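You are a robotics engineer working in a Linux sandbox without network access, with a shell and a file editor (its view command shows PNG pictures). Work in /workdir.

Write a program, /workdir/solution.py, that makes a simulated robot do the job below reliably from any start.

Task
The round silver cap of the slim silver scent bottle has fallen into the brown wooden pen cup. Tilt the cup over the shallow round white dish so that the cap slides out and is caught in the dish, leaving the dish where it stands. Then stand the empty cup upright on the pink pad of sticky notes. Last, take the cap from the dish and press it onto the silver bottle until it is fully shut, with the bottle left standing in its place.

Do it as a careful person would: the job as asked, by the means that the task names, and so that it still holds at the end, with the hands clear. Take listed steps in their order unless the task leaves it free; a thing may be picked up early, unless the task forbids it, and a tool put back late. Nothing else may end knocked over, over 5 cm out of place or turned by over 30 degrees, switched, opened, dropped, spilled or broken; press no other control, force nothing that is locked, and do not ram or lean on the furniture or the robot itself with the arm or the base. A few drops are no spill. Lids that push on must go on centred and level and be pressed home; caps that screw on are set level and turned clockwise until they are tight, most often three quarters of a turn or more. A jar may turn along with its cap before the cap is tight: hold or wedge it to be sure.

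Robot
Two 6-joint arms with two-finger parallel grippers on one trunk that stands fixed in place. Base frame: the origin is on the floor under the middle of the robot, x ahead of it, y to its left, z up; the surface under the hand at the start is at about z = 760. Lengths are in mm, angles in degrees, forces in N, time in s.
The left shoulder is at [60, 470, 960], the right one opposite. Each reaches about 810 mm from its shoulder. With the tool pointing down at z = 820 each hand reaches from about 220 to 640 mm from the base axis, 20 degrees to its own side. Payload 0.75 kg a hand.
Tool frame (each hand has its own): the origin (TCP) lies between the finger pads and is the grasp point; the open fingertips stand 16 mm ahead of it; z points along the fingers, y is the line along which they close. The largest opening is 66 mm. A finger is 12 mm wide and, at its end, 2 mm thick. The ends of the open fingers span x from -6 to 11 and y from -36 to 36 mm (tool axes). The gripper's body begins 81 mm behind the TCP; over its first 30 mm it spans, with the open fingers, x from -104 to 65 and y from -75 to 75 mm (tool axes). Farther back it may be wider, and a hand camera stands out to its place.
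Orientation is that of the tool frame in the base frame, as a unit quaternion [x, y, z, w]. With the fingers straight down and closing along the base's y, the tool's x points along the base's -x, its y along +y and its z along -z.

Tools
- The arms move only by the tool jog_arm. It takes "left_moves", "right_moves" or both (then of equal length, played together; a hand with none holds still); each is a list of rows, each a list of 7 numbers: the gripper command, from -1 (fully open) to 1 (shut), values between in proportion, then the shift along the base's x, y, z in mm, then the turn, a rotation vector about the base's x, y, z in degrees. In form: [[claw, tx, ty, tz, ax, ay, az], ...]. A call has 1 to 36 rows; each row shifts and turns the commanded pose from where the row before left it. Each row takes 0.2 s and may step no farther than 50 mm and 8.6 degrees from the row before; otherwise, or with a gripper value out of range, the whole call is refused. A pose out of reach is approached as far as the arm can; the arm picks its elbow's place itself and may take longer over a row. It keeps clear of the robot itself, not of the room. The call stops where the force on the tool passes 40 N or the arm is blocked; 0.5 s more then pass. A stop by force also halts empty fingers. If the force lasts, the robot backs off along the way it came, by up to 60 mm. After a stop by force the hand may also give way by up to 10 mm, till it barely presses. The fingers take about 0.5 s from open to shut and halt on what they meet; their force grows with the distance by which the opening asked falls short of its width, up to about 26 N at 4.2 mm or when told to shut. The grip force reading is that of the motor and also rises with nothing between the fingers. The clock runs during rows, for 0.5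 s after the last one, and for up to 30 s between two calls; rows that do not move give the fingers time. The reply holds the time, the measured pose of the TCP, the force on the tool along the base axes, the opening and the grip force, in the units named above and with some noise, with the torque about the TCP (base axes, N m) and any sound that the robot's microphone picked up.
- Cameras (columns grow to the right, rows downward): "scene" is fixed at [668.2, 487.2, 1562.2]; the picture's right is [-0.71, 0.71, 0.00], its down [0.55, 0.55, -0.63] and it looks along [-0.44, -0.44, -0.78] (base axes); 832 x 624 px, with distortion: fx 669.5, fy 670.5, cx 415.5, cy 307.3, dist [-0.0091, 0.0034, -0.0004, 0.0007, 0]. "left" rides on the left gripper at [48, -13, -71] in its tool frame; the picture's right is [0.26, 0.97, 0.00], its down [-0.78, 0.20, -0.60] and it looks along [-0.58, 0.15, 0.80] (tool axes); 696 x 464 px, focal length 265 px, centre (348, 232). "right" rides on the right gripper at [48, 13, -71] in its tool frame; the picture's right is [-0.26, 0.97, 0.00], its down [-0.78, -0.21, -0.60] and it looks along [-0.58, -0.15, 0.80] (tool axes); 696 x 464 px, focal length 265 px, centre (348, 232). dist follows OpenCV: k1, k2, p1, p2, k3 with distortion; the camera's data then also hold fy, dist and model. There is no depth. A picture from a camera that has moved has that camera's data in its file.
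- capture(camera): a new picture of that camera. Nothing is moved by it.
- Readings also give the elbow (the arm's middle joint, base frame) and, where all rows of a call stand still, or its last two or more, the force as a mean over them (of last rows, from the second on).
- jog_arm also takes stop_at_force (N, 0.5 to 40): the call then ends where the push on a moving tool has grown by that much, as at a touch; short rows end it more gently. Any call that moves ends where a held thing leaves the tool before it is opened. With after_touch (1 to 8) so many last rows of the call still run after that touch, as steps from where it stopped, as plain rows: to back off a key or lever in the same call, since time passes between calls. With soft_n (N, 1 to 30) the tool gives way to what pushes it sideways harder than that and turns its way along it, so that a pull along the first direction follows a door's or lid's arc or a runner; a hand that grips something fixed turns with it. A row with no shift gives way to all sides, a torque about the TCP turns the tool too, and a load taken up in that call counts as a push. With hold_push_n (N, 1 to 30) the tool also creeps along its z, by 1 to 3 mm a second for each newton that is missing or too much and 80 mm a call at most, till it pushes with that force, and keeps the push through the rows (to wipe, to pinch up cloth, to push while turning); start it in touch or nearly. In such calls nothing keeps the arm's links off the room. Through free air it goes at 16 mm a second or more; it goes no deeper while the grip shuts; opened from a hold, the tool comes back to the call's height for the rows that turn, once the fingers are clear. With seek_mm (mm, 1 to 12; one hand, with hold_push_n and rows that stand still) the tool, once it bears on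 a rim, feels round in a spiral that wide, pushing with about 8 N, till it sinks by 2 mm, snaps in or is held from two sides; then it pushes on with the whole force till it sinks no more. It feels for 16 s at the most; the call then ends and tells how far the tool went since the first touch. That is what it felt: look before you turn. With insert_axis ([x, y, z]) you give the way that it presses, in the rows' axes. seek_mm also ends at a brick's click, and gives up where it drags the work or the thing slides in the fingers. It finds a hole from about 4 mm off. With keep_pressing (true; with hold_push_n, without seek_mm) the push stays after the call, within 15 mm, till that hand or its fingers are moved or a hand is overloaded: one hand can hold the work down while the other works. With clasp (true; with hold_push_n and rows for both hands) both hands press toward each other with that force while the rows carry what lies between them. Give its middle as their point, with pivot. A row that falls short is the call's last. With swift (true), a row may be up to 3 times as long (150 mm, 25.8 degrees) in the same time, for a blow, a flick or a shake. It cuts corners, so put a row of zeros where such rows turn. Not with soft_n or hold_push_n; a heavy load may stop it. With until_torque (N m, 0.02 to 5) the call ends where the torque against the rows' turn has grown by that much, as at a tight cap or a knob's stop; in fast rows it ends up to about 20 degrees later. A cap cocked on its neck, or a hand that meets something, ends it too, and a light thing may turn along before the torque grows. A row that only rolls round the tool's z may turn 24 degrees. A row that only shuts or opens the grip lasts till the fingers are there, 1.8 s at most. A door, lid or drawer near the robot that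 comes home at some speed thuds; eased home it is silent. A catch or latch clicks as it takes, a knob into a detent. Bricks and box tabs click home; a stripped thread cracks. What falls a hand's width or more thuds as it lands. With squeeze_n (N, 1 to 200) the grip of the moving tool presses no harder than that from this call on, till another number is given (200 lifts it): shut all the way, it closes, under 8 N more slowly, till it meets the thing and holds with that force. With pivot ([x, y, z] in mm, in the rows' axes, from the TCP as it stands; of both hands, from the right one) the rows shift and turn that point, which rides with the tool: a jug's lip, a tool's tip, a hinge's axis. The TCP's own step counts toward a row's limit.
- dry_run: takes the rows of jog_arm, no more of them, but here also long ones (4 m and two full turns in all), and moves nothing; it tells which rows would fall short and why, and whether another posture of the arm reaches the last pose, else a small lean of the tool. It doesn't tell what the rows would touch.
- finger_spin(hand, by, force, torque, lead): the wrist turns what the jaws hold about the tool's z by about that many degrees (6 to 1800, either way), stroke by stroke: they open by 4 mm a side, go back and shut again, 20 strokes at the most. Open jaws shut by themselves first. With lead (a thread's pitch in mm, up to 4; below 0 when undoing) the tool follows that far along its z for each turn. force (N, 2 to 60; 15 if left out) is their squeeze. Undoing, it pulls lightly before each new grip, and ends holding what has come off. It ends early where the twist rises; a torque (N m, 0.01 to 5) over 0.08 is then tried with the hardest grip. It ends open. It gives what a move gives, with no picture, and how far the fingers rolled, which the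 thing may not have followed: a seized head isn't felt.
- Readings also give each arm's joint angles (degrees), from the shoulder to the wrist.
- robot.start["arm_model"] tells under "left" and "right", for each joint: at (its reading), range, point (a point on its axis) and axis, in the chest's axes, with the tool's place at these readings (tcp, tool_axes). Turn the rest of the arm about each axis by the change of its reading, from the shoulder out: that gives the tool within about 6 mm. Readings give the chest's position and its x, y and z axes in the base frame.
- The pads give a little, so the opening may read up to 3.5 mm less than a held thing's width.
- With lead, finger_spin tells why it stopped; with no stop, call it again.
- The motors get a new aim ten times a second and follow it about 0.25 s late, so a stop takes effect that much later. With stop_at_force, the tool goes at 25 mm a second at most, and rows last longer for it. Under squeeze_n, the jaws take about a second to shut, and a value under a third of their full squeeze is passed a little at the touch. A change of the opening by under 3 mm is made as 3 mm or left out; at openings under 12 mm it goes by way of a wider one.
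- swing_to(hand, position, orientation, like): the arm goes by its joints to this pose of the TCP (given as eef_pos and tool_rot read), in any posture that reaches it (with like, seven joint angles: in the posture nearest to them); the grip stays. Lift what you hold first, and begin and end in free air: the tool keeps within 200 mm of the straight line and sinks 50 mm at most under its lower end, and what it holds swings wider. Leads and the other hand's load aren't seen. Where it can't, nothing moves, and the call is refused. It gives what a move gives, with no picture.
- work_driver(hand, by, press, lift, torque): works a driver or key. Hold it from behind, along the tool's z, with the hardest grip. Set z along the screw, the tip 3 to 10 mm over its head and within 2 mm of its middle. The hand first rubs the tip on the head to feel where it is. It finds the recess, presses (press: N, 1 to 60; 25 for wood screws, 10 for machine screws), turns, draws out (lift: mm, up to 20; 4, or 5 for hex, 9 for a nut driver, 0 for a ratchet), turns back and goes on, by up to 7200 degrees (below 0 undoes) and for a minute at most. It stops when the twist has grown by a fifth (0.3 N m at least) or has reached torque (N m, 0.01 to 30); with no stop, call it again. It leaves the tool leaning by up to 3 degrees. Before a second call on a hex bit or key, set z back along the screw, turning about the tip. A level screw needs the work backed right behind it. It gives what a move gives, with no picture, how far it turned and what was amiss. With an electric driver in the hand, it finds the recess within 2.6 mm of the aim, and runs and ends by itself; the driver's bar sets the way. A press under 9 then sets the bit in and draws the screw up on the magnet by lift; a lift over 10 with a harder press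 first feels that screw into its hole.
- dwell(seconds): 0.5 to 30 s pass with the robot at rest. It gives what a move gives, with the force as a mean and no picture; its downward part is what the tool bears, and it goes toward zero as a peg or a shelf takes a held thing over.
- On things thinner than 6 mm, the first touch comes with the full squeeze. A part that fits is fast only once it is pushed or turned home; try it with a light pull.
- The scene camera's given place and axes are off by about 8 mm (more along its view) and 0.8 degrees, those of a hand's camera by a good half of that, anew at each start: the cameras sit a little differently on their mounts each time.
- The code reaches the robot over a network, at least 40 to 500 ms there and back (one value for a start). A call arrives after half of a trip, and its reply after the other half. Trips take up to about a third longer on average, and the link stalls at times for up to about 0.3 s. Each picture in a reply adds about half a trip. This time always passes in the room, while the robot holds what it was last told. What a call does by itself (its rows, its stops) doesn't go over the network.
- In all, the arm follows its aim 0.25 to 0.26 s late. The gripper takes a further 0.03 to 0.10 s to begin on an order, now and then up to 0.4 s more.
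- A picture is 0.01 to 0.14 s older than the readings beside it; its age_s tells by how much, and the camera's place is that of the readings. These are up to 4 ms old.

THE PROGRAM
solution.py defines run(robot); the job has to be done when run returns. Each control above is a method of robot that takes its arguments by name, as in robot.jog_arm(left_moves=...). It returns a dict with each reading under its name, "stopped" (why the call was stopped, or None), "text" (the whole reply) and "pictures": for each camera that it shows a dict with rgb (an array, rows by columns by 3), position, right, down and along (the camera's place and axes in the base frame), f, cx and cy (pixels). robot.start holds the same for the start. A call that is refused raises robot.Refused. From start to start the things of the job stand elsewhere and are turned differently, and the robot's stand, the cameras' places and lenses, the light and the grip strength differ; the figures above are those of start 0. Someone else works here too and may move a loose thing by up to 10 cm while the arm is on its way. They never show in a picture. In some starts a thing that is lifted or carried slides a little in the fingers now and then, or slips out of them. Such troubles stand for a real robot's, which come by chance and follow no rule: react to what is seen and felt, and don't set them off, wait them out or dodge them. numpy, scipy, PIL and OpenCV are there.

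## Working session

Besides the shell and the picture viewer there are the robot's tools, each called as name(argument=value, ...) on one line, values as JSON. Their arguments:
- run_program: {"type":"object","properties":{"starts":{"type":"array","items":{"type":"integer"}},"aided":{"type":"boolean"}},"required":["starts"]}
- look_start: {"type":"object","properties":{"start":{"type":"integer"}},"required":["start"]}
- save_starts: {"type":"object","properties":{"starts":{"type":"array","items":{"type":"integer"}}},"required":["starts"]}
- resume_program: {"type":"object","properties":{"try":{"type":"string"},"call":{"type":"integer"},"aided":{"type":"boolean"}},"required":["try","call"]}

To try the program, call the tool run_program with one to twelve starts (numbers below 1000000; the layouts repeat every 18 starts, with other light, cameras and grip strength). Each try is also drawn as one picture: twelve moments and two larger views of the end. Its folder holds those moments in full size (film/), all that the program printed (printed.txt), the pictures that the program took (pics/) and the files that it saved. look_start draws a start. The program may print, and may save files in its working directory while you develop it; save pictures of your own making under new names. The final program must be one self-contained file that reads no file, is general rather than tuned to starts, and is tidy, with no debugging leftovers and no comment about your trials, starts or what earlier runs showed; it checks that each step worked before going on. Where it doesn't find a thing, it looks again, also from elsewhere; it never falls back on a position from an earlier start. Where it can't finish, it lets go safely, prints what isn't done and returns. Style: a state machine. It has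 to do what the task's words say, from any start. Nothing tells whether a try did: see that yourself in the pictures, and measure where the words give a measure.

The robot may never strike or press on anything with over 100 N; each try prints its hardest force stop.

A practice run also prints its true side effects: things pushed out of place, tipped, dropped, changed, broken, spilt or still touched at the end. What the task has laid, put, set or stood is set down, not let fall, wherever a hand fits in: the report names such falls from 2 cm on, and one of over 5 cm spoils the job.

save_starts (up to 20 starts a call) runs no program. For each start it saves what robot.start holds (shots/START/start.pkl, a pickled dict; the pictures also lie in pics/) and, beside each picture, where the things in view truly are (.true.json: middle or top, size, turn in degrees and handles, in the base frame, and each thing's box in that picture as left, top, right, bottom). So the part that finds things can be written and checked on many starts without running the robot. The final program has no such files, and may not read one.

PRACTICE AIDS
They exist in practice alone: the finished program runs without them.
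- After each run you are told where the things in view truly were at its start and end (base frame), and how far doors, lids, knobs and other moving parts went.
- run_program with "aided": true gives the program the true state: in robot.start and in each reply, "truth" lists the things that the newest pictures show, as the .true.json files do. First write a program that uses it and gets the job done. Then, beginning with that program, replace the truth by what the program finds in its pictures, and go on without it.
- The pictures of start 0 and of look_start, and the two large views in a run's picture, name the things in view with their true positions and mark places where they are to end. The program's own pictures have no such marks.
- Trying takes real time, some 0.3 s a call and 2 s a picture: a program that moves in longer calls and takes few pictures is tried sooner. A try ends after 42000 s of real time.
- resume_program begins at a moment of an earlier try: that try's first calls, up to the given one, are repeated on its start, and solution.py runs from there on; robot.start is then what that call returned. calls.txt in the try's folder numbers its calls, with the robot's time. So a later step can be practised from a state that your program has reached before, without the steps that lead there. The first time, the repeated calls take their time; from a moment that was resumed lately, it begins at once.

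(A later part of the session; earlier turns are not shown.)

```bash
cd /workdir; cat src/e_room.py src/f_plans.py
```

```text
# ---------------------------------------------------------------- keeping clear

def finger_corners(opening):
    """Sets of points on both fingers in the tool's frame, each with the room that it needs."""
    depths = np.array([16, 8, 0, -8, -16, -27, -38, -50, -70])
    sides = np.interp(depths, [-70, -25, 16], [-28, -17, -3]), np.interp(depths, [-70, -15, 16], [28, 14.5, 8.5])
    faces = np.interp(depths, [-70, -25, -10], [6, 4, 0]), np.interp(depths, [-50, -15, 16], [30, 15.5, 2.5])
    points = np.vstack([np.c_[x, sign * (opening / 2 + y), depths] for x in sides for y in faces for sign in (1, -1)])
    needs = np.interp(points[:, 2], [-50, -15, 16], [8, 4, 1])
    return [(points[needs == need], need) for need in np.unique(needs)]


class Load:
    """A held thing, its pose in the tool's frame, and how well that fitted the last picture."""

    def __init__(self, shape, frame, fit=math.inf):
        self.shape, self.frame, self.fit = shape, frame, fit
        rings = np.linspace(0, shape.height, 2 + int(shape.height / 20))
        radii = np.interp(rings, shape.profile[:, 1], shape.profile[:, 0])
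        self.points = carry(frame, np.vstack([shape.hull] + [ring_points(r, z, 12)[0] for r, z in zip(radii, rings)]))

    def differs(self, other):
        """Whether it sits so differently in the fingers that a plan made for the other does not hold."""
        shift = carry(self.frame - other.frame, self.shape.middle)
        return size(shift) > 5 or angle_between(self.frame[:3, 2], other.frame[:3, 2]) > 5


class Room:
    """What a hand has to keep clear of: the table, the robot's own deck, the things of the job,
    the unknown clutter that may stand farther off than back, and balls that cover the other arm."""
    DECK_EDGE, DECK_TOP = 195.0, 835.0
    LOW_CLUTTER, TALL_CLUTTER = 12.0, 130.0

    def __init__(self, things, back, balls=()):
        self.things = {shape: inverse(frame) for shape, frame in things.items()}
        self.back, self.balls = back, balls

    def gaps(self, points, skip=()):
        """How near the points come to each obstacle."""
        x, z = points[..., 0], points[..., 2]
        found = {"table": z - TABLE, "deck": np.maximum(x - self.DECK_EDGE, z - self.DECK_TOP),
                 "clutter": np.maximum(self.back - x, z - TABLE - self.TALL_CLUTTER)}
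        found |= {shape: shape.distance(carry(into, points))
                  for shape, into in self.things.items() if shape not in skip}
        if self.balls:
            found["arm"] = np.array([np.linalg.norm(points - place, axis=-1) - radius for place, radius in self.balls])
        return {obstacle: float(gaps.min()) for obstacle, gaps in found.items()}

    def margins(self, arm, path, opening=66.0, load=None, touching=()):
        """The room to spare from each obstacle along a path; fingers and load may meet the things in touching."""
        links = [arm.links(posture) for posture in path]
        tools = np.array([tool for _, _, tool in links])

        def placed(points):
            return points @ tools[:, :3, :3].transpose(0, 2, 1) + tools[:, None, :3, 3]

        parts = [(np.array([np.linspace(wrist, elbow, 8) for elbow, wrist, _ in links]), 45, ())]
        parts += [(placed(points), need, touching) for points, need in finger_corners(opening)]
        parts += [(placed(load.points), 0, touching)] if load else []
        spare = {obstacle: gap - (self.LOW_CLUTTER if obstacle == "table" else 8)
                 for obstacle, gap in self.gaps(placed(arm.body)).items()}
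        for points, need, skip in parts:
            for obstacle, gap in self.gaps(points, skip).items():
                spare[obstacle] = min(spare[obstacle], gap - need)
        return spare

    def clearance(self, *arguments, **options):
        return min(self.margins(*arguments, **options).values())


def raised(arm, posture, lift):
    """A posture with the tool higher up, drawn in towards the shoulder as far as need be."""
    frame = arm.forward(posture)
    inward = unit((arm.shoulder - arm.links(posture)[1]) * [1, 1, 0])
    for draw in (0, 20, 50):
        found = arm.posture(shifted(frame, UP * lift + inward * draw), posture)
        if found is not None:
            return found
    return posture - [0, lift / 8, 0, 0, 0, 0]


def route(arm, room, start, goal, opening=66.0, load=None, steepest=180.0):
    """A path through free air, over whatever is in the way, or None. It comes
    close to an obstacle only if its ends do, and leans the load by steepest at most."""
    ends = room.margins(arm, [start, goal], opening, load)
    best, best_merit = None, -math.inf
    for first, last in ((0, 0), (40, 0), (0, 40), (40, 40), (100, 0), (0, 100), (100, 40), (40, 100), (100, 100),
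                        (170, 100), (100, 170), (170, 170)):
        corners = [start, *[raised(arm, p, lift) for p, lift in ((start, first), (goal, last)) if lift], goal]
        path = [posture for a, b in zip(corners, corners[1:]) for posture in blend(a, b)]
        leans = [angle_between((arm.forward(p) @ load.frame)[:3, 2], UP) for p in path] if load else [0]
        spare = room.margins(arm, path, opening, load)
        if max(leans) > max(steepest, leans[0] + 3) or any(spare[each] < min(ends[each] - 2, 6) for each in ends):
            continue
        midway = room.margins(arm, path[3:-3], opening, load) if len(path) > 6 else ends
        lack = (sum(max(0.0, min(ends[each] - 2, 35) - spare[each]) for each in ends)
                + sum(max(0.0, 35 - gap) for gap in midway.values()) * (len(path) > 6))
        if -lack - 0.15 * len(path) > best_merit:
            best, best_merit = path, -lack - 0.15 * len(path)
            if lack < 1:
                break
    return best


# ---------------------------------------------------------------- plans

POURING_TILTS = (50, 70, 90, 100, 110, 120, 130, 138, 146, 153)
CAP_HOLDS = {0: 4, 12: 1, 25: 0, 37: 1, 47: 3, 55: 6}
ANY_HEADING = dict.fromkeys(range(0, 360, 15), 0.0)
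STANDING_LEANS, LYING_LEAN = (0, 5, 10, 15, 20), 84
HOOKING_LEAN, SLANT = 17.0, 0.4
BERTH = 10.0


class Move:
    """A straight approach that an arm can make: its postures, its first and last pose, and its merit."""

    def __init__(self, arm, path, spare, berth):
        self.arm, self.path, self.spare = arm, path, spare
        self.start, self.end = arm.forward(path[0]), arm.forward(path[-1])
        leeway = min(arm.leeway(posture) for posture in path)
        wrist = min(abs(posture[4]) for posture in path)
        stretch = max(0.0, *(66 - posture[2] for posture in path))
        twist = abs(path[-1][3]) + abs(path[-1][5])
        close_by = np.abs(path[0] - arm.joints).max() < 25
        self.merit = (min(spare, 8) + 0.6 * min(berth, 30) - 18 + 5 * close_by
                      + 0.3 * min(leeway, 30) + 0.5 * min(wrist, 25) - 0.3 * stretch - 0.01 * twist)


def feasible(arm, room, frames, opening, load=None, touching=(), least=0.0):
    """The better way for an arm to run through the poses with room to spare, or None.
    Things that topple get a wider berth."""
    if not arm.postures(frames[-1], 8):
        return None
    moves, margins = [], None
    for start in arm.postures(frames[0], 6):
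        path = arm.trace(frames[1:], start, 6)
        if path is not None and min(abs(posture[4]) for posture in [start, *path]) > arm.STRAIGHT_WRIST + 2:
            margins = margins or room.margins(arm, [start, *path], opening, load, touching)
            berth = min(margins.get(shape, 30) if shape not in touching else 30 for shape in (CUP, BOTTLE, CAPPED))
            if min(margins.values()) < least or berth < BERTH:
                return None
            moves.append(Move(arm, [start, *path], min(margins.values()), berth))
    return best_of(moves)


def best_of(plans):
    return max((plan for plan in plans if plan), key=lambda plan: plan.merit, default=None)


def cup_approach(grasp, axis=UP):
    inward = unit(np.cross(grasp[:3, 1], axis))
    inward *= math.copysign(1, inward @ grasp[:3, 2])
    return [shifted(grasp, axis * rise - inward * back) for back, rise in ((92, 20), (55, 7), (25, 2), (0, 0))]


def cup_grasps(arm, room, cup):
    """Grasps from the side, as high up as the cup is slim enough, with the fingers on two of its corners."""
    for side, skew, (pitch, height) in itertools.product(range(6), (0, -5, 5), ((35, 40), (31, 41), (41, 38))):
        axes = aim(60 * side + skew, pitch)
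        grasp = cup @ pose(UP * height - axes @ [3, 0, 4], axes)
        if grasp[2, 2] > -0.5:
            continue
        move = feasible(arm, room, cup_approach(grasp, cup[:3, 2]), 66, touching=[CUP])
        if move and arm.trace([shifted(grasp, UP * 20)], move.path[-1], 6):
            move.merit -= 0.5 * abs(skew) + 0.2 * abs(pitch - 35)
            yield move


def leaning(load, support, heading, lean):
    """The tool's axes, of the given heading, at which the load leans away from the hand over a support."""
    axes = align(load.frame[:3, 2], support[:3, 2])
    axes = turn(support[:3, 2] * wrap(heading - heading_of(axes[:, 1]) + 90)) @ axes
    return turn(about_z(heading)[:, 1] * lean) @ axes


def stood(load, foot, heading, lean):
    """The tool's pose at which the held cup stands on a foot."""
    axes = leaning(load, foot, heading, lean)
    return pose(foot[:3, 3] + UP * 0.3 * lean - axes @ load.frame[:3, 3], axes)


def pad_top(pad):
    return shifted(pad, pad[:3, 2] * PAD.height)


def cup_stand(arm, room, load, foot, leans=STANDING_LEANS):
    """How to set the held cup down and draw the hand away, beginning where the camera sees the place past the cup.
    If the cup has turned so far that the hand would meet the table, it is set down with a lean and rights itself."""
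    for lean in leans:
        moves = []
        for heading in arm.radial(foot[:3, 3]) + np.arange(-75, 76, 15):
            down = stood(load, foot, heading, lean)
            for cost, start in ((0, (-40, 80, 35)), (0, (-40, -80, 35)), (8, (-55, 0, 32))):
                frames = [shifted(down, about_z(heading) @ shift) for shift in (start, UP * 22, UP * (1 + lean / 20))]
                move = feasible(arm, room, frames, 56, load, touching=[PAD], least=-1.0)
                away = move and arm.trace(cup_approach(down, (down @ load.frame)[:3, 2])[::-1], move.path[-1], 6)
                if away and room.clearance(arm, away) > -2 and min(abs(step[4]) for step in away) > arm.STRAIGHT_WRIST:
                    move.foot, move.heading, move.lean, move.merit = foot, heading, lean, move.merit - cost
                    moves.append(move)
        if moves:
            return best_of(moves)
    return None


def free_spots(room, near):
    """Places on the table where the cup can stand well clear of the other things, the nearest first."""
    spots = [np.r_[near[:2], TABLE], *block((340, 500), (-200, 280), (TABLE, TABLE), 40)]
    free = [spot for spot in spots
            if all(shape.distance(carry(into, spot + UP * 5)) > 55 for shape, into in room.things.items())]
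    return [pose(spot) for spot in sorted(free, key=lambda spot: size(spot - near))]


def tipped(load, heading, pitch, side, tilt):
    """The tool's axes at which the held cup leans by tilt, rolled over to the given side."""
    axis = load.frame[:3, 2]
    lowest = min(pitch, 178 - tilt - math.degrees(math.asin(-axis[2])))
    down = math.radians(lowest)
    cosine = (math.cos(math.radians(tilt)) + axis[2] * math.sin(down)) / (math.hypot(*axis[:2]) * math.cos(down))
    return aim(heading, lowest, side * math.degrees(math.acos(np.clip(cosine, -1, 1))) - heading_of(-axis))


def cup_pour(arm, room, load, dish):
    """A roll of the cup through POURING_TILTS, with its lip low over the dish and aimed at its middle."""
    mouth = carry(load.frame, UP * CUP.height)
    moves = []
    radial = arm.radial(dish[:3, 3])
    for heading, pitch, side in itertools.product(radial + np.arange(-60, 61, 15), (0, 11, 22), (1, -1)):
        frames, heights = [], []
        for tilt in POURING_TILTS:
            axes = tipped(load, heading, pitch, side, tilt)
            axis = axes @ load.frame[:3, 2]
            lip = axes @ mouth + unit(axis * axis[2] - UP) * 25
            height = np.interp(tilt, [50, 90, 110], [150, 65, 42])
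            frame = pose(dish[:3, 3] - unit(axis * [1, 1, 0]) * 28 + UP * height - lip, axes)
            points = carry(frame, np.vstack([arm.body, load.points]))
            for _ in range(3):
                rise = max(0.0, 12 - min(room.gaps(points, [BOTTLE]).values()))
                frame, points, height = shifted(frame, UP * rise), points + UP * rise, height + rise
            frames.append(frame)
            heights.append(height)
        move = feasible(arm, room, frames, 56, load, least=-1.0)
        if move:
            move.merit -= 0.3 * heights[-5] + heights[-2]
            moves.append(move)
    return best_of(moves)


def overlook(arm, room, place):
    """A pose from which the hand's camera looks down on a place, past the fingers."""
    moves = []
    for swing, pitch in itertools.product((0, -25, 25), (85, 72, 58, 45)):
        axes = aim(arm.radial(place) + swing, pitch)
        move = feasible(arm, room, [pose(place + UP * 20 - axes @ [-15, 0, 70], axes)], 66, least=5)
        if move:
            move.merit += 0.15 * pitch
            moves.append(move)
    return best_of(moves)


def lookout(arm, room, place):
    """A pose, higher than any of the things, from which the hand's camera sees the table round a place."""
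    radial = arm.radial(place)
    frames = (pose(place + about_z(radial) @ [-back, 0, 200], aim(radial, 80)) for back in (170, 220, 270))
    return next(filter(None, (feasible(arm, room, [frame], 66, least=5) for frame in frames)), None)


def cap_hold(heading, pitch, roll, depth=8.0):
    """The tool's pose in the frame of the cap that it holds."""
    axes = aim(heading, pitch, roll)
    return pose(UP * 24 - axes @ [3, 0, depth], axes)


def cap_approach(grasp):
    return [shifted(grasp, -grasp[:3, 2] * back) for back in (60, 35, 18, 8, 0)]


def cap_grasps(arm, room, cap, pitch, roll, least=-0.5):
    """Grasps from which the upright cap would be held at this pitch and roll of the tool."""
    for heading in range(0, 360, 10):
        if (cap @ cap_hold(heading, pitch, roll))[2, 2] > -0.55:
            continue
        for opening, depth, cost in ((42, 8, 0), (35, 8, 2), (35, 11, 5)):
            grasp = cap @ cap_hold(heading, pitch, roll, depth)
            move = feasible(arm, room, cap_approach(grasp), opening, least=least)
            if move:
                move.opening = opening
                move.merit -= cost + 12 * abs(grasp[2, 1])
                yield move
                break


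def on_bottle(load, bottle, heading, height, lean=0.0):
    """The tool's pose, of the given heading, at which the held cap's foot is at a height over the bottle's neck
    and the cap leans away from the hand. A leaning cap comes down aslant, so that its rim hooks over the neck."""
    axes = leaning(load, bottle, heading, lean)
    ahead, left, _ = about_z(heading).T
    foot = carry(bottle, UP * (NECK + height)) + (ahead + 0.25 * left) * SLANT * height * lean / HOOKING_LEAN
    return pose(foot - axes @ load.frame[:3, 3], axes)


def cap_descent(arm, load, bottle, heading):
    """Poses from beside the bottle, where the camera sees it past the cap, to over its nozzle."""
    over = on_bottle(load, bottle, heading, 24, HOOKING_LEAN)
    beside = pose(carry(bottle, UP * 110) - over[:3, :3] @ [15, 42 * arm.sign, 85], over[:3, :3])
    nearer = shifted(over, (beside - over)[:3, 3] * [0.45, 0.45, 0])
    return [beside, nearer, over]


def cap_hooking(load, bottle, heading):
    """Poses from the leaning cap over the neck to the level cap on it."""
    return [on_bottle(load, bottle, heading, -8, lean) for lean in (HOOKING_LEAN, 8, 0)]


def cap_fitting(arm, room, load, bottle):
    """How to hook the held cap over the bottle's neck, level it and draw the hand away."""
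    if load.frame[0, 2] > -0.35 or load.frame[2, 2] > 0.25:
        return None
    moves = []
    for heading in arm.radial(bottle[:3, 3]) + np.arange(0, 360, 12):
        frames = cap_descent(arm, load, bottle, heading) + cap_hooking(load, bottle, heading)
        move = feasible(arm, room, frames, 40, touching=[BOTTLE], least=3)
        away = move and arm.trace(cap_approach(move.end)[::-1], move.path[-1], 4)
        if away and room.clearance(arm, away, touching=[BOTTLE]) > 0:
            move.heading = heading
            moves.append(move)
    return best_of(moves)


def cap_holds(arm, room, bottle):
    """The pitches at which an arm could hold the cap and put it on the bottle, with their merits."""
    fittings = {pitch: cap_fitting(arm, room, Load(CAP, inverse(cap_hold(0, pitch, 0))), bottle) for pitch in CAP_HOLDS}
    return {pitch: fitting.merit - CAP_HOLDS[pitch] for pitch, fitting in fittings.items() if fitting}


def cap_plan(arm, room, cap, holds):
    """The best grasp of the cap in one of the holds."""
    plans = []
    for pitch, merit in holds.items():
        grasp = best_of(cap_grasps(arm, room, cap, pitch, 0))
        if grasp:
            grasp.merit += merit
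            plans.append(grasp)
    return best_of(plans)


def laid(load, dish, heading, dip):
    """The steepest pose of the tool at which the held cap lies in the middle of the dish, along a heading."""
    axis = aim(heading, dip)[:, 2]
    axes = align(load.frame[:3, 2], axis)
    axes = align(np.cross(axis, axes[:, 2]), np.cross(axis, -UP)) @ axes @ load.frame[:3, :3]
    return resting(pose(dish[:3, 3] - axes @ CAP.middle, axes), dish) @ inverse(load.frame)


def handiness(arms, room, dish, bottle):
    """How well a cap that lies in the middle of the dish can be taken to the bottle, by its heading."""
    holds = {arm: cap_holds(arm, room, bottle) for arm in arms}
    merits = []
    for heading in ANY_HEADING:
        axes = aim(heading, 0)
        cap = resting(pose(dish[:3, 3] - axes @ CAP.middle, axes), dish)
        plan = best_of(cap_plan(arm, room, cap, holds[arm]) for arm in arms)
        merits.append(plan.merit if plan else -60)
    smooth = (np.roll(merits, 1) + merits + np.roll(merits, -1)) / 3
    return {heading: merit for heading, merit, own in zip(ANY_HEADING, smooth, merits) if own > -60}


def cap_laying(arm, room, load, dish, handy):
    """How to lay the held cap down in the dish along one of the handy headings."""
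    moves = []
    for heading, dip in itertools.product(handy, (0, 15, 30, -15, -30)):
        down = laid(load, dish, heading, dip)
        move = feasible(arm, room, [shifted(down, UP * rise) for rise in (45, 20, 1)], 36, least=-0.5)
        if move and arm.trace(cap_approach(down)[::-1], move.path[-1], 4):
            move.heading, move.dip = heading, dip
            move.merit += handy[heading] - 0.3 * abs(dip)
            moves.append(move)
    return best_of(moves)


def cap_turning(arm, room, cap, dish, handy, least):
    """The best grasp of a cap that lies awkwardly, from which it can be laid down better."""
    plans = []
    for pitch, roll in itertools.product((0, 25, -25, 50, -45, -60), (0, 180)):
        grasp = best_of(cap_grasps(arm, room, cap, pitch, roll, least))
        laying = grasp and cap_laying(arm, room, Load(CAP, inverse(grasp.end) @ cap), dish, handy)
        if laying:
            grasp.merit += laying.merit
            plans.append(grasp)
    return best_of(plans)


def watch_post(arm, room, bottle, across):
    """A pose from which the free hand's camera sees the bottle, looking across the given heading."""
    moves = []
    for swing, pitch, distance in itertools.product(range(-45, 46, 15), (40, 48, 56), (165, 195, 235)):
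        axes = aim(arm.radial(bottle[:3, 3]) + swing, pitch)
        sight = axes @ unit(np.array([-0.5, -0.15 * arm.sign, 0.85]))
        frame = pose(carry(bottle, UP * NECK) - sight * distance - axes @ [48, 13 * arm.sign, -71], axes)
        apart = abs(wrap(heading_of(sight) - across))
        move = 50 < apart < 135 and feasible(arm, room, [frame], 66, least=5)
        if move:
            move.merit -= 0.2 * distance + 0.2 * abs(apart - 95) + 0.5 * pitch
            moves.append(move)
    return best_of(moves)


def over_cap(bottle, axes, height):
    """The tool's pose at which the shut fingertips are at a height over the middle of the cap on the bottle."""
    return pose(carry(bottle, UP * (CAPPED.height + height)) - axes @ [4.5, 0, 16], axes)


def cap_press(arm, room, bottle):
    """How to come down on the cap with the shut fingertips, as steeply as the arm can."""
    moves = []
    for pitch in (86, 78, 70, 62, 54):
        axes = aim(arm.radial(bottle[:3, 3]), pitch)
        frames = [over_cap(bottle, axes, height) for height in (40, 20, 0, -30)]
        move = feasible(arm, room, frames, 0, touching=[CAPPED], least=3)
        if move:
            move.merit += 0.3 * pitch
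            moves.append(move)
    return best_of(moves)
```

```bash
cd /workdir; cat src/g_find.py src/h_table.py src/i_gauge.py
```

```text
# ---------------------------------------------------------------- finding things

GOOD_FIT = {CUP: 0.6, DISH: 0.62, PAD: 0.5, BOTTLE: 0.5, CAP: 0.5, CAPPED: 0.42}
GOOD_FIT_IN_HAND = {CUP: 0.8, CAP: 0.4}
NAMES = {CUP: "cup", DISH: "dish", PAD: "pad", BOTTLE: "bottle", CAP: "cap", CAPPED: "bottle"}
CAP_GLITTER = 0.66


class Sighting:
    """A pose fitted to a picture, how well it fits, and how much of the outline was in sight."""

    def __init__(self, view, shape, frame):
        self.frame = frame
        self.fit, self.share = view.agreement(shape, frame)
        self.merit = self.fit * math.sqrt(self.share)


def standing(frame):
    """The same place and turn, upright on the table."""
    axes = align(frame[:3, 2], UP) @ frame[:3, :3]
    return pose((*frame[:2, 3], TABLE), axes)


def settled(cup):
    """How the cup comes to rest on the table: on its foot, or on its side."""
    if cup[2, 2] > 0.5:
        return standing(cup)
    return pose((*cup[:2, 3], TABLE + 24), aim(heading_of(cup[:3, 2]), LYING_LEAN - 90, 30))


def colour_fits(view, shape, frame):
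    """Whether the thing has its own colour, judged against the table round about."""
    inner = view.region(carry(frame, shape.middle + (shape.hull - shape.middle) * 0.75)) * view.free
    if not inner.any():
        return False
    red, green, blue = (np.median(view.image[inner > 0], 0) + 2) / view.white
    if shape is CUP:
        return red > 1.3 * green and green < 0.55
    if shape is PAD:
        return red > 1.14 * green and blue > 1.05 * green and green > 0.2
    return 0.88 < red / green < 1.2 and 0.88 < blue / green < 1.05 and green > (0.55 if shape is DISH else 0.3)


def turns_of(shape, step=15):
    return [about_z(angle) for angle in range(0, 360 // shape.sides, step)] if isinstance(shape, Prism) else [np.eye(3)]


def search(view, shape, near=None, middle_height=None, turns=None):
    """Sightings of a thing anywhere on the near part of the table, or round a place; best first."""
    level = TABLE + (middle_height or shape.middle[2])
    spacing = 56 if view.fixed else 36
    rows, columns = view.free.shape
    seeds = []
    for pixel in itertools.product(range(spacing // 2, columns, spacing), range(spacing // 2, rows, spacing)):
        place = view.at_height(np.array(pixel), level)
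        margin = spacing * min(size(place - view.eye), 1200 if view.fixed else 400) / view.focal[0]
        if on_work_area(place, margin) and (near is None or size(place[:2] - near[:2]) < 140 + margin):
            seeds += [pose(place - axes @ shape.middle, axes) for axes in turns or turns_of(shape)]
    found = []
    for seed in sweep(view, shape, seeds, spacing // 2 + 3, 200, 1.0):
        middle = carry(seed, shape.middle)
        seed = shifted(seed, view.at_height(view.pixels(middle), level) - middle)
        known = any(size(seed[:2, 3] - sighting.frame[:2, 3]) < 12 for sighting in found)
        if not known and on_work_area(seed[:3, 3]) and colour_fits(view, shape, seed):
            prior = Prior(seed, [12, 12, 3], 0.7) if view.fixed and not turns else Prior(seed, [15, 15, 8], 2.5)
            found.append(Sighting(view, shape, refine([view], shape, seed, prior, (4, 3, 2, 1.5))))
            if len(found) == 12:
                break
    return sorted(found, key=lambda sighting: -sighting.merit)


def on_work_area(place, margin=0.0):
    return 215 - margin < place[0] < 740 + margin and -400 - margin < place[1] < 700 + margin


def track(view, shape, guess, place, tilt, pivot=None, kind=Sighting):
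    """The best sighting near a guess that may be off by about place mm and tilt degrees."""
    if place > 8:
        shifts = [shift for shift in block((-36, 36), (-36, 36), (0, 0), 12) if size(shift) <= 2 * place]
        best = max((track(view, shape, shifted(guess, shift), 6, tilt, pivot, kind) for shift in shifts),
                   key=lambda each: each.merit - 0.002 * size((each.frame - guess)[:3, 3] * [1, 1, 2]))
        return max(best, track(view, shape, best.frame, 4, 2, pivot, kind), key=lambda each: each.merit)
    prior = Prior(guess, place, tilt, pivot)
    middle = prior.centre(shape, guess)
    distance = size(middle - view.eye)
    reach = int(np.clip(2 * place * view.focal[0] / distance, 6, 90))
    depths = np.linspace(-1.5 * place, 1.5 * place, 1 + 2 * int(1.5 * place / (0.03 * distance) + 0.5))
    seeds = [shifted(guess, unit(middle - view.eye) * (depth - depths.mean())) for depth in depths]
    if shape is CUP:
        seeds += [seed @ pose(axes=about_z(angle)) for seed in seeds for angle in (-15, 15)]
    sightings = [kind(view, shape, refine([view], shape, seed, prior))
                 for seed in [guess, *sweep(view, shape, seeds, reach, 4)]]
    return max(sightings, key=lambda each: each.merit - 0.01 * size(prior.misfit(shape, each.frame)) ** 2)


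def could_be_held(shape, frame):
    """Whether a pose in the tool's frame lies between the fingertips, and clear of the palm and the camera."""
    points = carry(inverse(frame), [(3, 0, 8), (0, 0, -72), (48, 0, -71)])
    pinch, palm, camera = shape.distance(points)
    highest = 80 if frame[2, 2] < 0 else 57
    return pinch < 4 and points[0, 2] < highest and min(palm, camera) > 0 and abs(carry(frame, UP * 25)[1]) < 7


def slid_seeds(view, tool, shape, guesses):
    """The likeliest poses of a held thing that has slid and turned a little."""
    pinch = carry(tool, [3, 0, 6])
    seeds = [shifted(turned(guess, turn(tool[:3, 1] * angle), pinch), unit(pinch - view.eye) * depth)
             for guess in guesses for angle in range(-42, 43, 7) for depth in range(-12, 13, 4)]
    return [seed for seed in sweep(view, shape, seeds, 55, 200) if could_be_held(shape, inverse(tool) @ seed)][:30]


def swung_seeds(view, tool):
    """The likeliest of all the poses that the cup can have between the fingers."""
    def closeness(seed):
        fit, share = view.agreement(CUP, seed, 5)
        return fit * share ** 0.25

    holds = [inverse(pose(np.array([offset, 0, height]) - aim(0, pitch) @ [3, 0, 6], aim(0, pitch)))
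             for pitch in range(-60, 150, 5) for height in range(8, 80, 6) for offset in range(-20, 21, 5)]
    seeds = sorted((tool @ hold for hold in holds if could_be_held(CUP, hold)), key=closeness, reverse=True)
    return [refine([view], CUP, seed, Prior(seed, 4, 4), (16, 12, 8)) for seed in seeds[:50]]


def follow_load(arm, view):
    """Measures anew how the held thing sits in the fingers, between which it may have slid and turned."""
    shape, tool, guess = arm.load.shape, arm.tool, arm.held
    if arm.opening < shape.radius:
        raise Setback(f"the {NAMES[shape]} has slipped out of the fingers")

    def merit(seen):
        in_sight = seen.share * len(view.outline(shape, seen.frame)[0])
        return seen.fit * (seen.share ** 0.1 if shape is CUP else math.sqrt(in_sight / 200))

    def fitted(seeds):
        found = [Sighting(view, shape, refine([view], shape, seed, Prior(seed, 4, 4))) for seed in seeds]
        found = [each for each in found if each.share > 0.15 and could_be_held(shape, inverse(tool) @ each.frame)]
        return sorted(found, key=lambda each: 0.02 * abs(carry(inverse(tool) @ each.frame, UP * 25)[1]) - merit(each))

    seen = track(view, shape, guess, 2, 3)
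    if seen.fit < arm.load.fit - 0.06:
        guesses = [guess]
        if shape is CAP and seen.fit < GOOD_FIT[CAP]:
            guesses.append(turned(guess, turn(tool[:3, 1] * 180), carry(guess, CAP.middle)))
        seeds = slid_seeds(view, tool, shape, guesses)
        if shape is CUP and seen.fit < 1.0:
            seeds += swung_seeds(view, tool)
        others = fitted(each.frame for each in fitted(seeds)[:4])
        if others and merit(others[0]) > merit(seen) + 0.03:
            seen = others[0]
    note("load", seen, difference(arm.load.frame, inverse(tool) @ seen.frame), arm.opening)
    if seen.fit > GOOD_FIT_IN_HAND[shape] and could_be_held(shape, inverse(tool) @ seen.frame):
        arm.load = Load(shape, inverse(tool) @ seen.frame, seen.fit)
    elif shape is CUP:
        raise Setback("the cup is not made out in the fingers")


def resting(frame, dish):
    """The cap raised or lowered until it touches the dish, or the table that the dish stands on."""
    points = carry(inverse(dish) @ frame, CAP.hull)
    radii = np.hypot(points[:, 0], points[:, 1])
    return shifted(frame, UP * (np.where(radii < DISH.radius, DISH.surface(radii), 0) - points[:, 2]).max())


def at_rest(frame, dish):
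    """The nearest pose in which the cap stays put: on its side with both ends borne,
    or on one end, leaning inwards if it stands on the dish's slope."""
    middle, axis = carry(frame, CAP.middle), frame[:3, 2]
    inward = (dish[:3, 3] - middle) * [1, 1, 0]
    if abs(axis[2]) > 0.8:
        most = np.interp(size(inward), [8, 18, DISH.radius, DISH.radius + 1], [0, 0.4, 0.4, 0])
        rest = axis[2] * (UP + unit(inward) * np.clip(axis @ unit(inward) / axis[2], 0, most))
    else:
        level = unit(axis * [1, 1, 0])
        radii = np.array([size(level * end - inward) for end in (-17, 17)])
        foot, top = np.where(radii < DISH.radius, DISH.surface(radii + 2), 0)
        rest = level * 34 + UP * (top - foot)
    return resting(turned(frame, align(axis, rest), middle), dish)


def reversed_cap(frame):
    return turned(frame, turn(frame[:3, 0] * 180), carry(frame, CAP.middle))


def glitter_spot(view, dish, near, within):
    """The place round near where most of a cap-sized patch glitters, and that share of the patch."""
    level = dish[2, 3] + 21
    steps = np.arange(-within, within + 1, 2.0)
    places = np.array([(near[0] + x, near[1] + y, level) for x in steps for y in steps if math.hypot(x, y) <= within])
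    places = places[view.depths(places) > 40]
    places = places[view.shows(view.pixels(places))]
    if not len(places):
        return near, 0.0
    scale = view.focal[0] / view.depths(places).mean()
    columns, rows = view.pixels(places).round().astype(int).T
    core, wide = (cv2.GaussianBlur(view.glitter * view.free, (0, 0), width * scale)[rows, columns] for width in (5, 10))
    best = np.argmax(core + wide)
    return places[best], float(core[best])


def cap_cover(view, frame):
    """The glitter that the cap's silhouette takes in, less the smooth ground; near 1 at best.
    Its flat foot does not glitter, and is not expected to."""
    rings = carry(frame, CAP.hull).reshape(len(CAP.profile), -1, 3)
    inside = np.max([view.region(np.vstack(pair)) for pair in zip(rings, rings[1:])], 0) * view.free > 0
    gains = 2 * view.glitter[inside] - 1
    if carry(inverse(frame), view.eye)[2] < 0:
        gains = np.where(view.region(rings[0])[inside], np.maximum(gains, 0.4), gains)
    return float(gains.sum() * (view.depths(rings[3]).mean() / view.focal[0]) ** 2 / 760)


class GlitteringSighting(Sighting):
    """A sighting of the cap against smooth ground, where the glitter counts as well as the edges."""

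    def __init__(self, view, shape, frame):
        super().__init__(view, shape, frame)
        self.merit += cap_cover(view, frame)


def search_cap(view, dish, spot):
    """The best sighting of the cap at a spot, among the ways in which it can rest there."""
    reach = int(9 * view.focal[0] / view.depths(spot))

    def lowered(frame, depth=0.0):
        middle, rest = carry(frame, CAP.middle), at_rest(frame, dish)
        place = view.at_height(view.pixels(middle), carry(rest, CAP.middle)[2] + depth)
        return pose(place - rest[:3, :3] @ CAP.middle, rest[:3, :3])

    def fitted(seed):
        seen = GlitteringSighting(view, CAP, refine([view], CAP, seed, Prior(seed, [6, 6, 3], 7)))
        unrest = angle_between(seen.frame[:3, 2], at_rest(seen.frame, dish)[:3, 2])
        seen.merit -= 0.015 * max(0.0, unrest - 10) + 0.07 * (abs(seen.frame[2, 2]) > 0.8)
        return seen

    lies = [aim(heading, 0) for heading in range(0, 360, 10)]
    lies += [aim(heading_of(dish[:3, 3] - spot), pitch) for pitch in (-90, -73, 90, 107)]
    seeds = [lowered(pose(spot - axes @ CAP.middle, axes), depth) for axes in lies for depth in (-4, 0, 4)]
    seeds = sorted(sweep(view, CAP, seeds, reach, 200, 1.2),
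                   key=lambda seed: -view.agreement(CAP, seed)[0] - cap_cover(view, seed))[:20]
    seeds += [lowered(reversed_cap(seed)) for seed in seeds[:8]]
    found = sorted(map(fitted, seeds), key=lambda each: -each.merit)
    return best_of(found + [fitted(lowered(each.frame, depth)) for each in found[:3] for depth in (-5, 0, 5)])


# ---------------------------------------------------------------- what stands where

class Layout:
    """The places of the things that are not in a hand. The scene camera sees them all with much
    the same error, which is learnt whenever a hand camera measures one of them from close by."""
    CUP_LYING = [aim(heading, LYING_LEAN - 90, roll) for heading in range(0, 360, 15) for roll in (0, 30)]

    def __init__(self, rig):
        self.rig = rig
        self.places = {}
        self.error, self.farthest = np.zeros(3), 400.0

    def __getitem__(self, shape):
        if shape not in self.places:
            raise Setback(f"the {NAMES[shape]} has not been found")
        return self.places[shape]

    def room(self, balls=(), without=None):
        self.farthest = max([self.farthest, *(frame[0, 3] for frame in self.places.values())])
        return Room({shape: frame for shape, frame in self.places.items() if shape is not without},
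                    self.farthest + 90, balls)

    def room_for(self, arm):
        other = self.rig.other(arm)
        return self.room(other.balls(other.joints))

    def correct(self, shift):
        self.error += shift
        self.places = {each: shifted(place, shift) for each, place in self.places.items()}

    def measured(self, shape, frame):
        """Takes in a close measurement of a thing that has not moved."""
        self.correct((frame[:3, 3] - self.places[shape][:3, 3]) * [1, 1, 0])

    def scene(self):
        """A picture of the scene camera with the arms, and what they hold, masked out."""
        view = View(self.rig.picture("scene"))
        view.camera = shifted(view.camera, self.error)
        for arm in self.rig.arms:
            for part in arm.parts():
                view.hide(part, 8)
        return view

    def find(self, view, shape, near=None):
        """Looks for a thing and notes its place. Gives whether it was found beyond doubt."""
        sightings = search(view, shape, near)
        note("find", NAMES[shape], *sightings[:2])
        if sightings and sightings[0].merit > GOOD_FIT[shape]:
            self.places[shape] = standing(sightings[0].frame)
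            return True
        if shape is CUP:
            sightings = search(view, CUP, near, 29.0, self.CUP_LYING)
            if sightings and sightings[0].merit > GOOD_FIT[CUP] - 0.1:
                self.places[CUP] = sightings[0].frame
                return True
        return False

    def recheck(self, view):
        """Follows things that were moved, and gives them."""
        moved = []
        for shape, before in list(self.places.items()):
            if view.agreement(shape, before)[1] < 0.5:
                continue
            seen = track(view, shape, before, 5, 0.7)
            if seen.fit > GOOD_FIT[shape] - 0.1 and size(seen.frame[:2, 3] - before[:2, 3]) < 14:
                continue
            if self.find(view, shape, before[:3, 3]) and size(self.places[shape][:2, 3] - before[:2, 3]) > 10:
                moved.append(shape)
        note("moved", [NAMES[shape] for shape in moved])
        return moved

    def strays(self, view, before):
        """Places that glitter now and did not before, away from the known things; likeliest first."""
        for shape, frame in self.places.items():
            view.hide(carry(frame, shape.hull), 3)
        gain = cv2.GaussianBlur((view.glitter - before.glitter) * view.free * before.free, (0, 0), 5)
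        places = []
        while len(places) < 3:
            _, height, _, spot = cv2.minMaxLoc(gain)
            if height < 0.35:
                break
            cv2.circle(gain, spot, 30, 0.0, -1)
            place = view.at_height(np.array(spot), TABLE + 13)
            if on_work_area(place):
                places.append(place)
                note("stray", place, height)
        return places


# ---------------------------------------------------------------- the cap over the bottle

class Gauge:
    """Keeps track of the bottle as the hand that holds the cap has to aim at it. That hand's camera
    measures well across its line of sight; the other hand's camera, once posted, supplies the depth."""
    LEAST_FIT = 0.42

    def __init__(self, holder, bottle, heading):
        self.holder, self.bottle, self.heading = holder, bottle, heading
        self.watcher = self.watched = None

    @property
    def foot(self):
        """Where the cap's foot is from the top of the bottle's neck."""
        return self.holder.held[:3, 3] - carry(self.bottle, UP * NECK)

    def target(self, height, lean=HOOKING_LEAN):
        return on_bottle(self.holder.load, self.bottle, self.heading, height, lean)

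    def within_reach(self):
        arm = self.holder
        return bool(arm.trace([self.target(28), *cap_hooking(arm.load, self.bottle, self.heading)], arm.joints, -4))

    def post(self, watcher):
        seen = track(watcher.look(), BOTTLE, standing(self.bottle), 19, 3.5)
        note("post", seen)
        if seen.fit > self.LEAST_FIT:
            self.watcher, self.watched = watcher, seen.frame

    def measure(self, doubt):
        """Measures the cap and the bottle in one picture, so that the camera's error drops out.
        Gives whether the bottle was seen."""
        view = self.holder.look()
        follow_load(self.holder, view)
        view.hide(carry(self.holder.held, CAP.hull), 2)
        seen = track(view, BOTTLE, self.bottle, doubt, 1 + doubt / 12, pivot=UP * NECK)
        if seen.fit < 0.6 and doubt < 12:
            wider = track(view, BOTTLE, self.bottle, 12, 2, pivot=UP * NECK)
            seen = wider if wider.merit > seen.merit + 0.08 else seen
        if seen.fit < self.LEAST_FIT or seen.share < 0.15:
            note("bottle", seen)
            return False
        self.bottle = seen.frame
        note("bottle", seen, self.foot)
        if self.watcher:
            self.cross_check(unit((self.bottle[:3, 3] - view.eye) * [1, 1, 0]))
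        return True

    def across(self):
        """The motion that takes what the holder sees to what the watcher sees."""
        rotation = align(self.bottle[:3, 2], self.watched[:3, 2])
        return pose(carry(self.watched, UP * NECK), rotation) @ pose(-carry(self.bottle, UP * NECK))

    def cross_check(self, depth):
        view = self.watcher.look()
        fingers = [carry(self.across() @ self.holder.tool, wedge) for wedge in Fingers(self.holder.opening).wedges]
        view.hide(min(fingers, key=lambda wedge: view.depths(wedge[0])), 2)
        cap = track(view, CAP, self.across() @ self.holder.held, 2.5, 2, pivot=np.zeros(3))
        view.hide(carry(cap.frame, CAP.hull), 2)
        bottle = track(view, BOTTLE, self.watched, 2, 1, pivot=UP * NECK)
        if cap.fit > 0.3 and bottle.fit > self.LEAST_FIT:
            self.watched = bottle.frame
            sideways = unit(np.cross(bottle.frame[:3, 3] - view.eye, UP))
            error = ((self.across() @ self.holder.held) - cap.frame)[:3, 3] @ sideways / (depth @ sideways)
            self.bottle = shifted(self.bottle, depth * np.clip(error, -4, 4))
            note("cross", cap, bottle, error, self.foot)
```

```bash
cd /workdir; sed -n 1,300p src/j_job.py
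```

```text
# ---------------------------------------------------------------- the job

PARKED = np.array([0.0, -35.0, 120.0, 0.0, 80.0, 0.0])
POURED = "tilting the cap out of the cup into the dish"
STOOD = "standing the cup on the pad"
SHUT = "pressing the cap home on the bottle"


class Job:
    """The state machine. Each state is a method that checks its own result and gives the next state.
    A state that raises Setback is followed by recover, which goes on from what is not yet done.
    failures counts each arm's setbacks since something was last picked up."""
    MOST_SETBACKS, MOST_VISITS = 14, 12
    AIM_SHIFTS = ((0, 0), (1.3, 0), (-1.3, 0), (0, 0), (0.5, 1.2), (0.5, -1.2), (2.8, 0), (-2.8, 0))

    def __init__(self, robot):
        self.rig = Rig(robot)
        self.layout = Layout(self.rig)
        self.arm = self.rig.arms[0]
        self.done, self.cap_is_out = set(), False
        self.plan = self.gauge = self.cap = self.cup_home = self.first_view = None
        self.aim_shifts = itertools.cycle(self.AIM_SHIFTS)
        self.visits, self.failures, self.firm_presses = collections.Counter(), collections.Counter(), 0

    def run(self):
        state = self.begin
        while state:
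            name = state.__name__
            self.visits[name] += 1
            note("state", name)
            try:
                if self.visits[name] > (self.MOST_SETBACKS if name in ("recover", "survey") else self.MOST_VISITS):
                    print(f"Giving up: {name} has been tried too often.")
                    break
                state = state()
            except Setback as setback:
                print(f"Setback in {name}: {setback}.")
                self.failures[self.arm] += 1
                state = self.recover
        self.let_go()
        for step in (POURED, STOOD, SHUT):
            print("Done:" if step in self.done else "Not done:", step)

    # -- moving about

    def room(self):
        return self.layout.room_for(self.arm)

    def travel(self, arm, goal):
        steepest = 180 if self.cap_is_out or self.failures[self.arm] > 4 else 75
        path = route(arm, self.layout.room_for(arm), arm.joints, goal, max(arm.opening, 20), arm.load, steepest)
        if path is None:
            raise Setback(f"the {arm.name} arm has no free way")
        arm.run(path)

    def park(self, arm):
        if np.abs(arm.joints - PARKED).max() > 7:
            self.travel(arm, PARKED)

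    def set_off(self, plan, otherwise="there is no way to do it"):
        """Takes up a plan and goes to where it begins, with the other arm out of the way."""
        if not plan:
            raise Setback(otherwise)
        note("plan", plan)
        self.plan, self.arm = plan, plan.arm
        self.park(self.rig.other(plan.arm))
        self.travel(plan.arm, plan.path[0])

    def either_arm(self, planner, room=None):
        """The better of the two arms' plans. The arm that is out already is favoured, unless it keeps failing."""
        def merit(plan):
            return plan.merit + 4 * (plan.arm is self.arm) - 25 * max(0, self.failures[plan.arm] - 1)

        plans = [planner(arm, room or self.layout.room()) for arm in self.rig.arms]
        return max(filter(None, plans), key=merit, default=None)

    def anything_moved(self):
        return bool(self.layout.recheck(self.layout.scene()))

    def pick_up(self, shape, held, lift):
        arm = self.arm
        arm.grip(0)
        if not 1.2 * shape.radius < arm.opening < 2.4 * shape.radius:
            raise Setback(f"the fingers missed the {NAMES[shape]}")
        arm.load = Load(shape, held)
        self.failures.clear()
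        self.layout.places.pop(shape, None)
        arm.move(shifted(arm.tool, UP * lift), 8)
        follow_load(arm, arm.look())

    def set_down(self, support, place, target, opening):
        """Lowers the load until it touches, and lets go of it.
        target gives the tool's pose for a place of the support."""
        arm, best = self.arm, 0.0
        for rise, doubt in ((22, 17), (10, 10), (-4, 3)):
            view = arm.look()
            follow_load(arm, view)
            if support:
                view.hide(carry(arm.tool, arm.load.points), 4)
                seen = track(view, support, place, doubt, 2)
                note(NAMES[support], seen)
                telling = seen.share > 0.5 or seen.share > 0.15 and seen.fit > best + 0.2
                if seen.fit > GOOD_FIT[support] - 0.12 * (support is DISH) and telling:
                    place, best = seen.frame, seen.fit
                elif not best and seen.share > 0.3:
                    raise Setback(f"the {NAMES[support]} is not where it was")
            if rise > 0:
                arm.move(shifted(target(place), UP * rise), 5, within=2)
            else:
                arm.lower(shifted(target(place), UP * rise))
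        note("down", arm.held[:3, 3] - place[:3, 3], arm.reading("force"))
        thing, arm.load = arm.held, None
        arm.grip(opening)
        return thing, place

    # -- looking round

    def begin(self):
        for arm in self.rig.arms:
            arm.calibrate()
            arm.run(blend(arm.joints, PARKED, 4))
        return self.survey

    def survey(self):
        layout = self.layout
        view = layout.scene()
        self.first_view = self.first_view or view
        layout.recheck(view)
        wanted = [CUP, DISH, PAD, CAPPED if CAPPED in layout.places else BOTTLE]
        missing = [shape for shape in wanted if shape not in layout.places
                   and not (self.arm.load and self.arm.load.shape is shape) and not layout.find(view, shape)]
        for y in (-80, 140, 360) if not self.arm.load else ():
            look = missing and self.either_arm(lambda arm, room: lookout(arm, room, np.array([470.0, y, TABLE])))
            if look:
                self.set_off(look)
                view = self.arm.look()
                missing = [shape for shape in missing if not layout.find(view, shape)]
        return self.next_step()

    def next_step(self):
        """The state that is due. A cup that has swung its mouth round to the palm,
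        or keeps causing setbacks, is first put down and taken anew."""
        load, places = self.arm.load, self.layout.places
        if CUP in places and PAD in places:
            if places[CUP][2, 2] < 0.9 or size((places[CUP] - places[PAD])[:2, 3]) > 25:
                self.done.discard(STOOD)
        if load and load.shape is CUP:
            if self.failures[self.arm] > 3:
                return self.lower_load
            if load.frame[0, 2] > -0.45 or self.failures[self.arm] == 3:
                return self.put_cup_down
            return self.reach_pad if self.cap_is_out else self.reach_dish
        if load:
            return self.reach_bottle if STOOD in self.done else self.lay_cap
        if not self.cap_is_out or STOOD not in self.done:
            return self.reach_cup
        if SHUT in self.done:
            return self.finish
        return self.reach_top if CAPPED in places else self.find_cap

    # -- the cup

    def cup_plan(self, cup):
        """The best grasp of the cup. An arm that can both pour and stand it is preferred;
        else the arms share the work."""
        layout = self.layout
        rest = layout.room(without=CUP)

        def planner(arm, room):
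            grasp = best_of(cup_grasps(arm, room, cup))
            if not grasp:
                return None
            load = Load(CUP, inverse(grasp.end) @ cup)
            steps = [(cup_pour, layout[DISH]), (cup_stand, pad_top(layout[PAD]))][self.cap_is_out:]
            moves = [step(arm, rest, load, place) for step, place in steps]
            grasp.leads_on = bool(moves[0])
            for (step, place), move, cost in zip(steps, moves, (1000, 100)):
                farther = shifted(place, unit((place[:3, 3] - arm.shoulder) * [1, 1, 0]) * 25)
                grasp.merit += move.merit - 25 * (not step(arm, rest, load, farther)) if move else -cost
            return grasp

        return self.either_arm(planner, Room({**layout.places, CUP: cup}, rest.back))

    def reach_cup(self):
        self.set_off(self.cup_plan(self.layout[CUP]), "no arm can take the cup")
        self.arm.grip(66)
        return self.reach_cup if self.anything_moved() else self.take_cup

    def take_cup(self):
        arm, cup = self.arm, self.layout[CUP]
        held = inverse(self.plan.end) @ cup
        for step, doubt in ((1, 19), (2, 4), (3, 3), (3, 2)):
            seen = track(arm.look(), CUP, cup, doubt, 2.5)
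            note("cup", seen, difference(cup, seen.frame))
            if seen.fit < GOOD_FIT[CUP]:
                del self.layout.places[CUP]
                raise Setback("the cup is not where it was")
            cup = seen.frame
            self.layout.measured(CUP, cup)
            arm.move(cup_approach(cup @ inverse(held), cup[:3, 2])[step], 8, within=2)
        self.cup_home = cup[:3, 3]
        self.done.discard(STOOD)
        self.pick_up(CUP, held, 20)
        lean = turn_vector(align(arm.held[:3, 2], UP))
        if size(lean) > 60:
            arm.move(shifted(turned(arm.tool, turn(lean - 50 * unit(lean)), arm.tool[:3, 3]), UP * 30), 8)
        return self.next_step()

    def reach_dish(self):
        plan = cup_pour(self.arm, self.room(), self.arm.load, self.layout[DISH])
        if not plan:
            return self.put_cup_down
        return self.pour if self.bring_cup(plan) else self.next_step()

    def pour(self):
        arm, path = self.arm, self.plan.path
        for tilt, posture in zip(POURING_TILTS[1:], path[1:]):
            arm.run(blend(arm.joints, posture, 2 if tilt <= 90 else 0.35))
            if tilt == 90:
                arm.settle(arm.forward(posture), 3)
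            note("tilt", tilt)
        back = [raised(arm, posture, 25) for posture in path[::-1]]
        arm.run([step for a, b in zip([arm.joints, *back], back) for step in blend(a, b)])
        follow_load(arm, arm.look())
        return self.check_dish

    def check_dish(self):
        layout = self.layout
        plan = cup_stand(self.arm, self.room(), self.arm.load, pad_top(layout[PAD]))
        for posture in [plan.path[0], PARKED] if plan else [PARKED]:
            self.travel(self.arm, posture)
            view = layout.scene()
            if view.agreement(DISH, layout[DISH])[1] > 0.9:
                break
        layout.recheck(view)
        dish = track(view, DISH, layout[DISH], 5, 0.7).frame
        glitter = glitter_spot(view, dish, dish[:3, 3], 36)[1]
        note("glitter", glitter)
        if glitter > CAP_GLITTER:
            self.done.add(POURED)
        self.cap_is_out = POURED in self.done or self.visits["pour"] >= 3
        return self.next_step()

    def reach_pad(self):
        plan = cup_stand(self.arm, self.room(), self.arm.load, pad_top(self.layout[PAD]))
        if not plan:
            return self.put_cup_down
        return self.stand_cup if self.bring_cup(plan) else self.next_step()

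    def bring_cup(self, plan):
        """Goes to where a plan for the held cup begins. Gives whether the plan still holds there."""
        arm, load = self.arm, self.arm.load
        self.set_off(plan)
        follow_load(arm, arm.look())
        return not arm.load.differs(load) and not self.anything_moved()

    def stand_cup(self):
        arm, plan, layout = self.arm, self.plan, self.layout
        cup, pad = self.set_down(PAD, layout[PAD],
                                 lambda pad: stood(arm.load, pad_top(pad), plan.heading, plan.lean), 66)
        arm.move(cup_approach(arm.tool, cup[:3, 2])[0], 8)
        view = arm.look()
        cup = track(view, CUP, pose(cup[:3, 3], align(cup[:3, 2], pad[:3, 2]) @ cup[:3, :3]), 9, 3)
        if cup.fit < GOOD_FIT[CUP]:
            raise Setback("the cup is not seen on the pad")
        view.hide(carry(cup.frame, CUP.hull), 3)
        under = shifted(pad, UP * (cup.frame - pad_top(pad))[2, 3])
        seen = track(view, PAD, under, 10, 2)
        if seen.fit > GOOD_FIT[PAD] and seen.share > 0.15:
            under = seen.frame
        place = carry(inverse(pad_top(under)), cup.frame[:3, 3])
        note("stood", cup, seen, place, angle_between(cup.frame[:3, 2], pad[:3, 2]))
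        layout.places[CUP] = pose(carry(pad_top(layout[PAD]), place * [1, 1, 0]), standing(cup.frame)[:3, :3])
        if np.abs(place[:2]).max() < 14 and angle_between(cup.frame[:3, 2], pad[:3, 2]) < 8:
            self.done.add(STOOD)
        return self.next_step()

    def put_cup_down(self):
        """Sets the cup on a free spot, if possible on one from which an arm can take it on.
        A cup that has turned too far in the fingers to be stood is laid on its side."""
        arm, plans = self.arm, []
        for leans, spot in itertools.product((STANDING_LEANS, [LYING_LEAN]), free_spots(self.room(), self.cup_home)):
            if plans and (plans[-1].leads_on or plans[0].lean not in leans):
                break
            plan = cup_stand(arm, self.room(), arm.load, spot, leans)
            onward = plan and self.cup_plan(settled(plan.end @ arm.load.frame))
            if onward:
                plan.leads_on, plan.taker, plan.merit = onward.leads_on, onward.arm, plan.merit + onward.merit
                plans.append(plan)
        plan = best_of(plans)
        if not plan:
            raise Setback("there is no room to put the cup down")
        if not self.bring_cup(plan):
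            return self.put_cup_down
        cup, _ = self.set_down(None, plan.foot, lambda foot: stood(arm.load, foot, plan.heading, plan.lean), 66)
        arm.move(cup_approach(arm.tool, cup[:3, 2])[0], 8)
        self.layout.places[CUP] = settled(cup)
        self.failures.clear()
```

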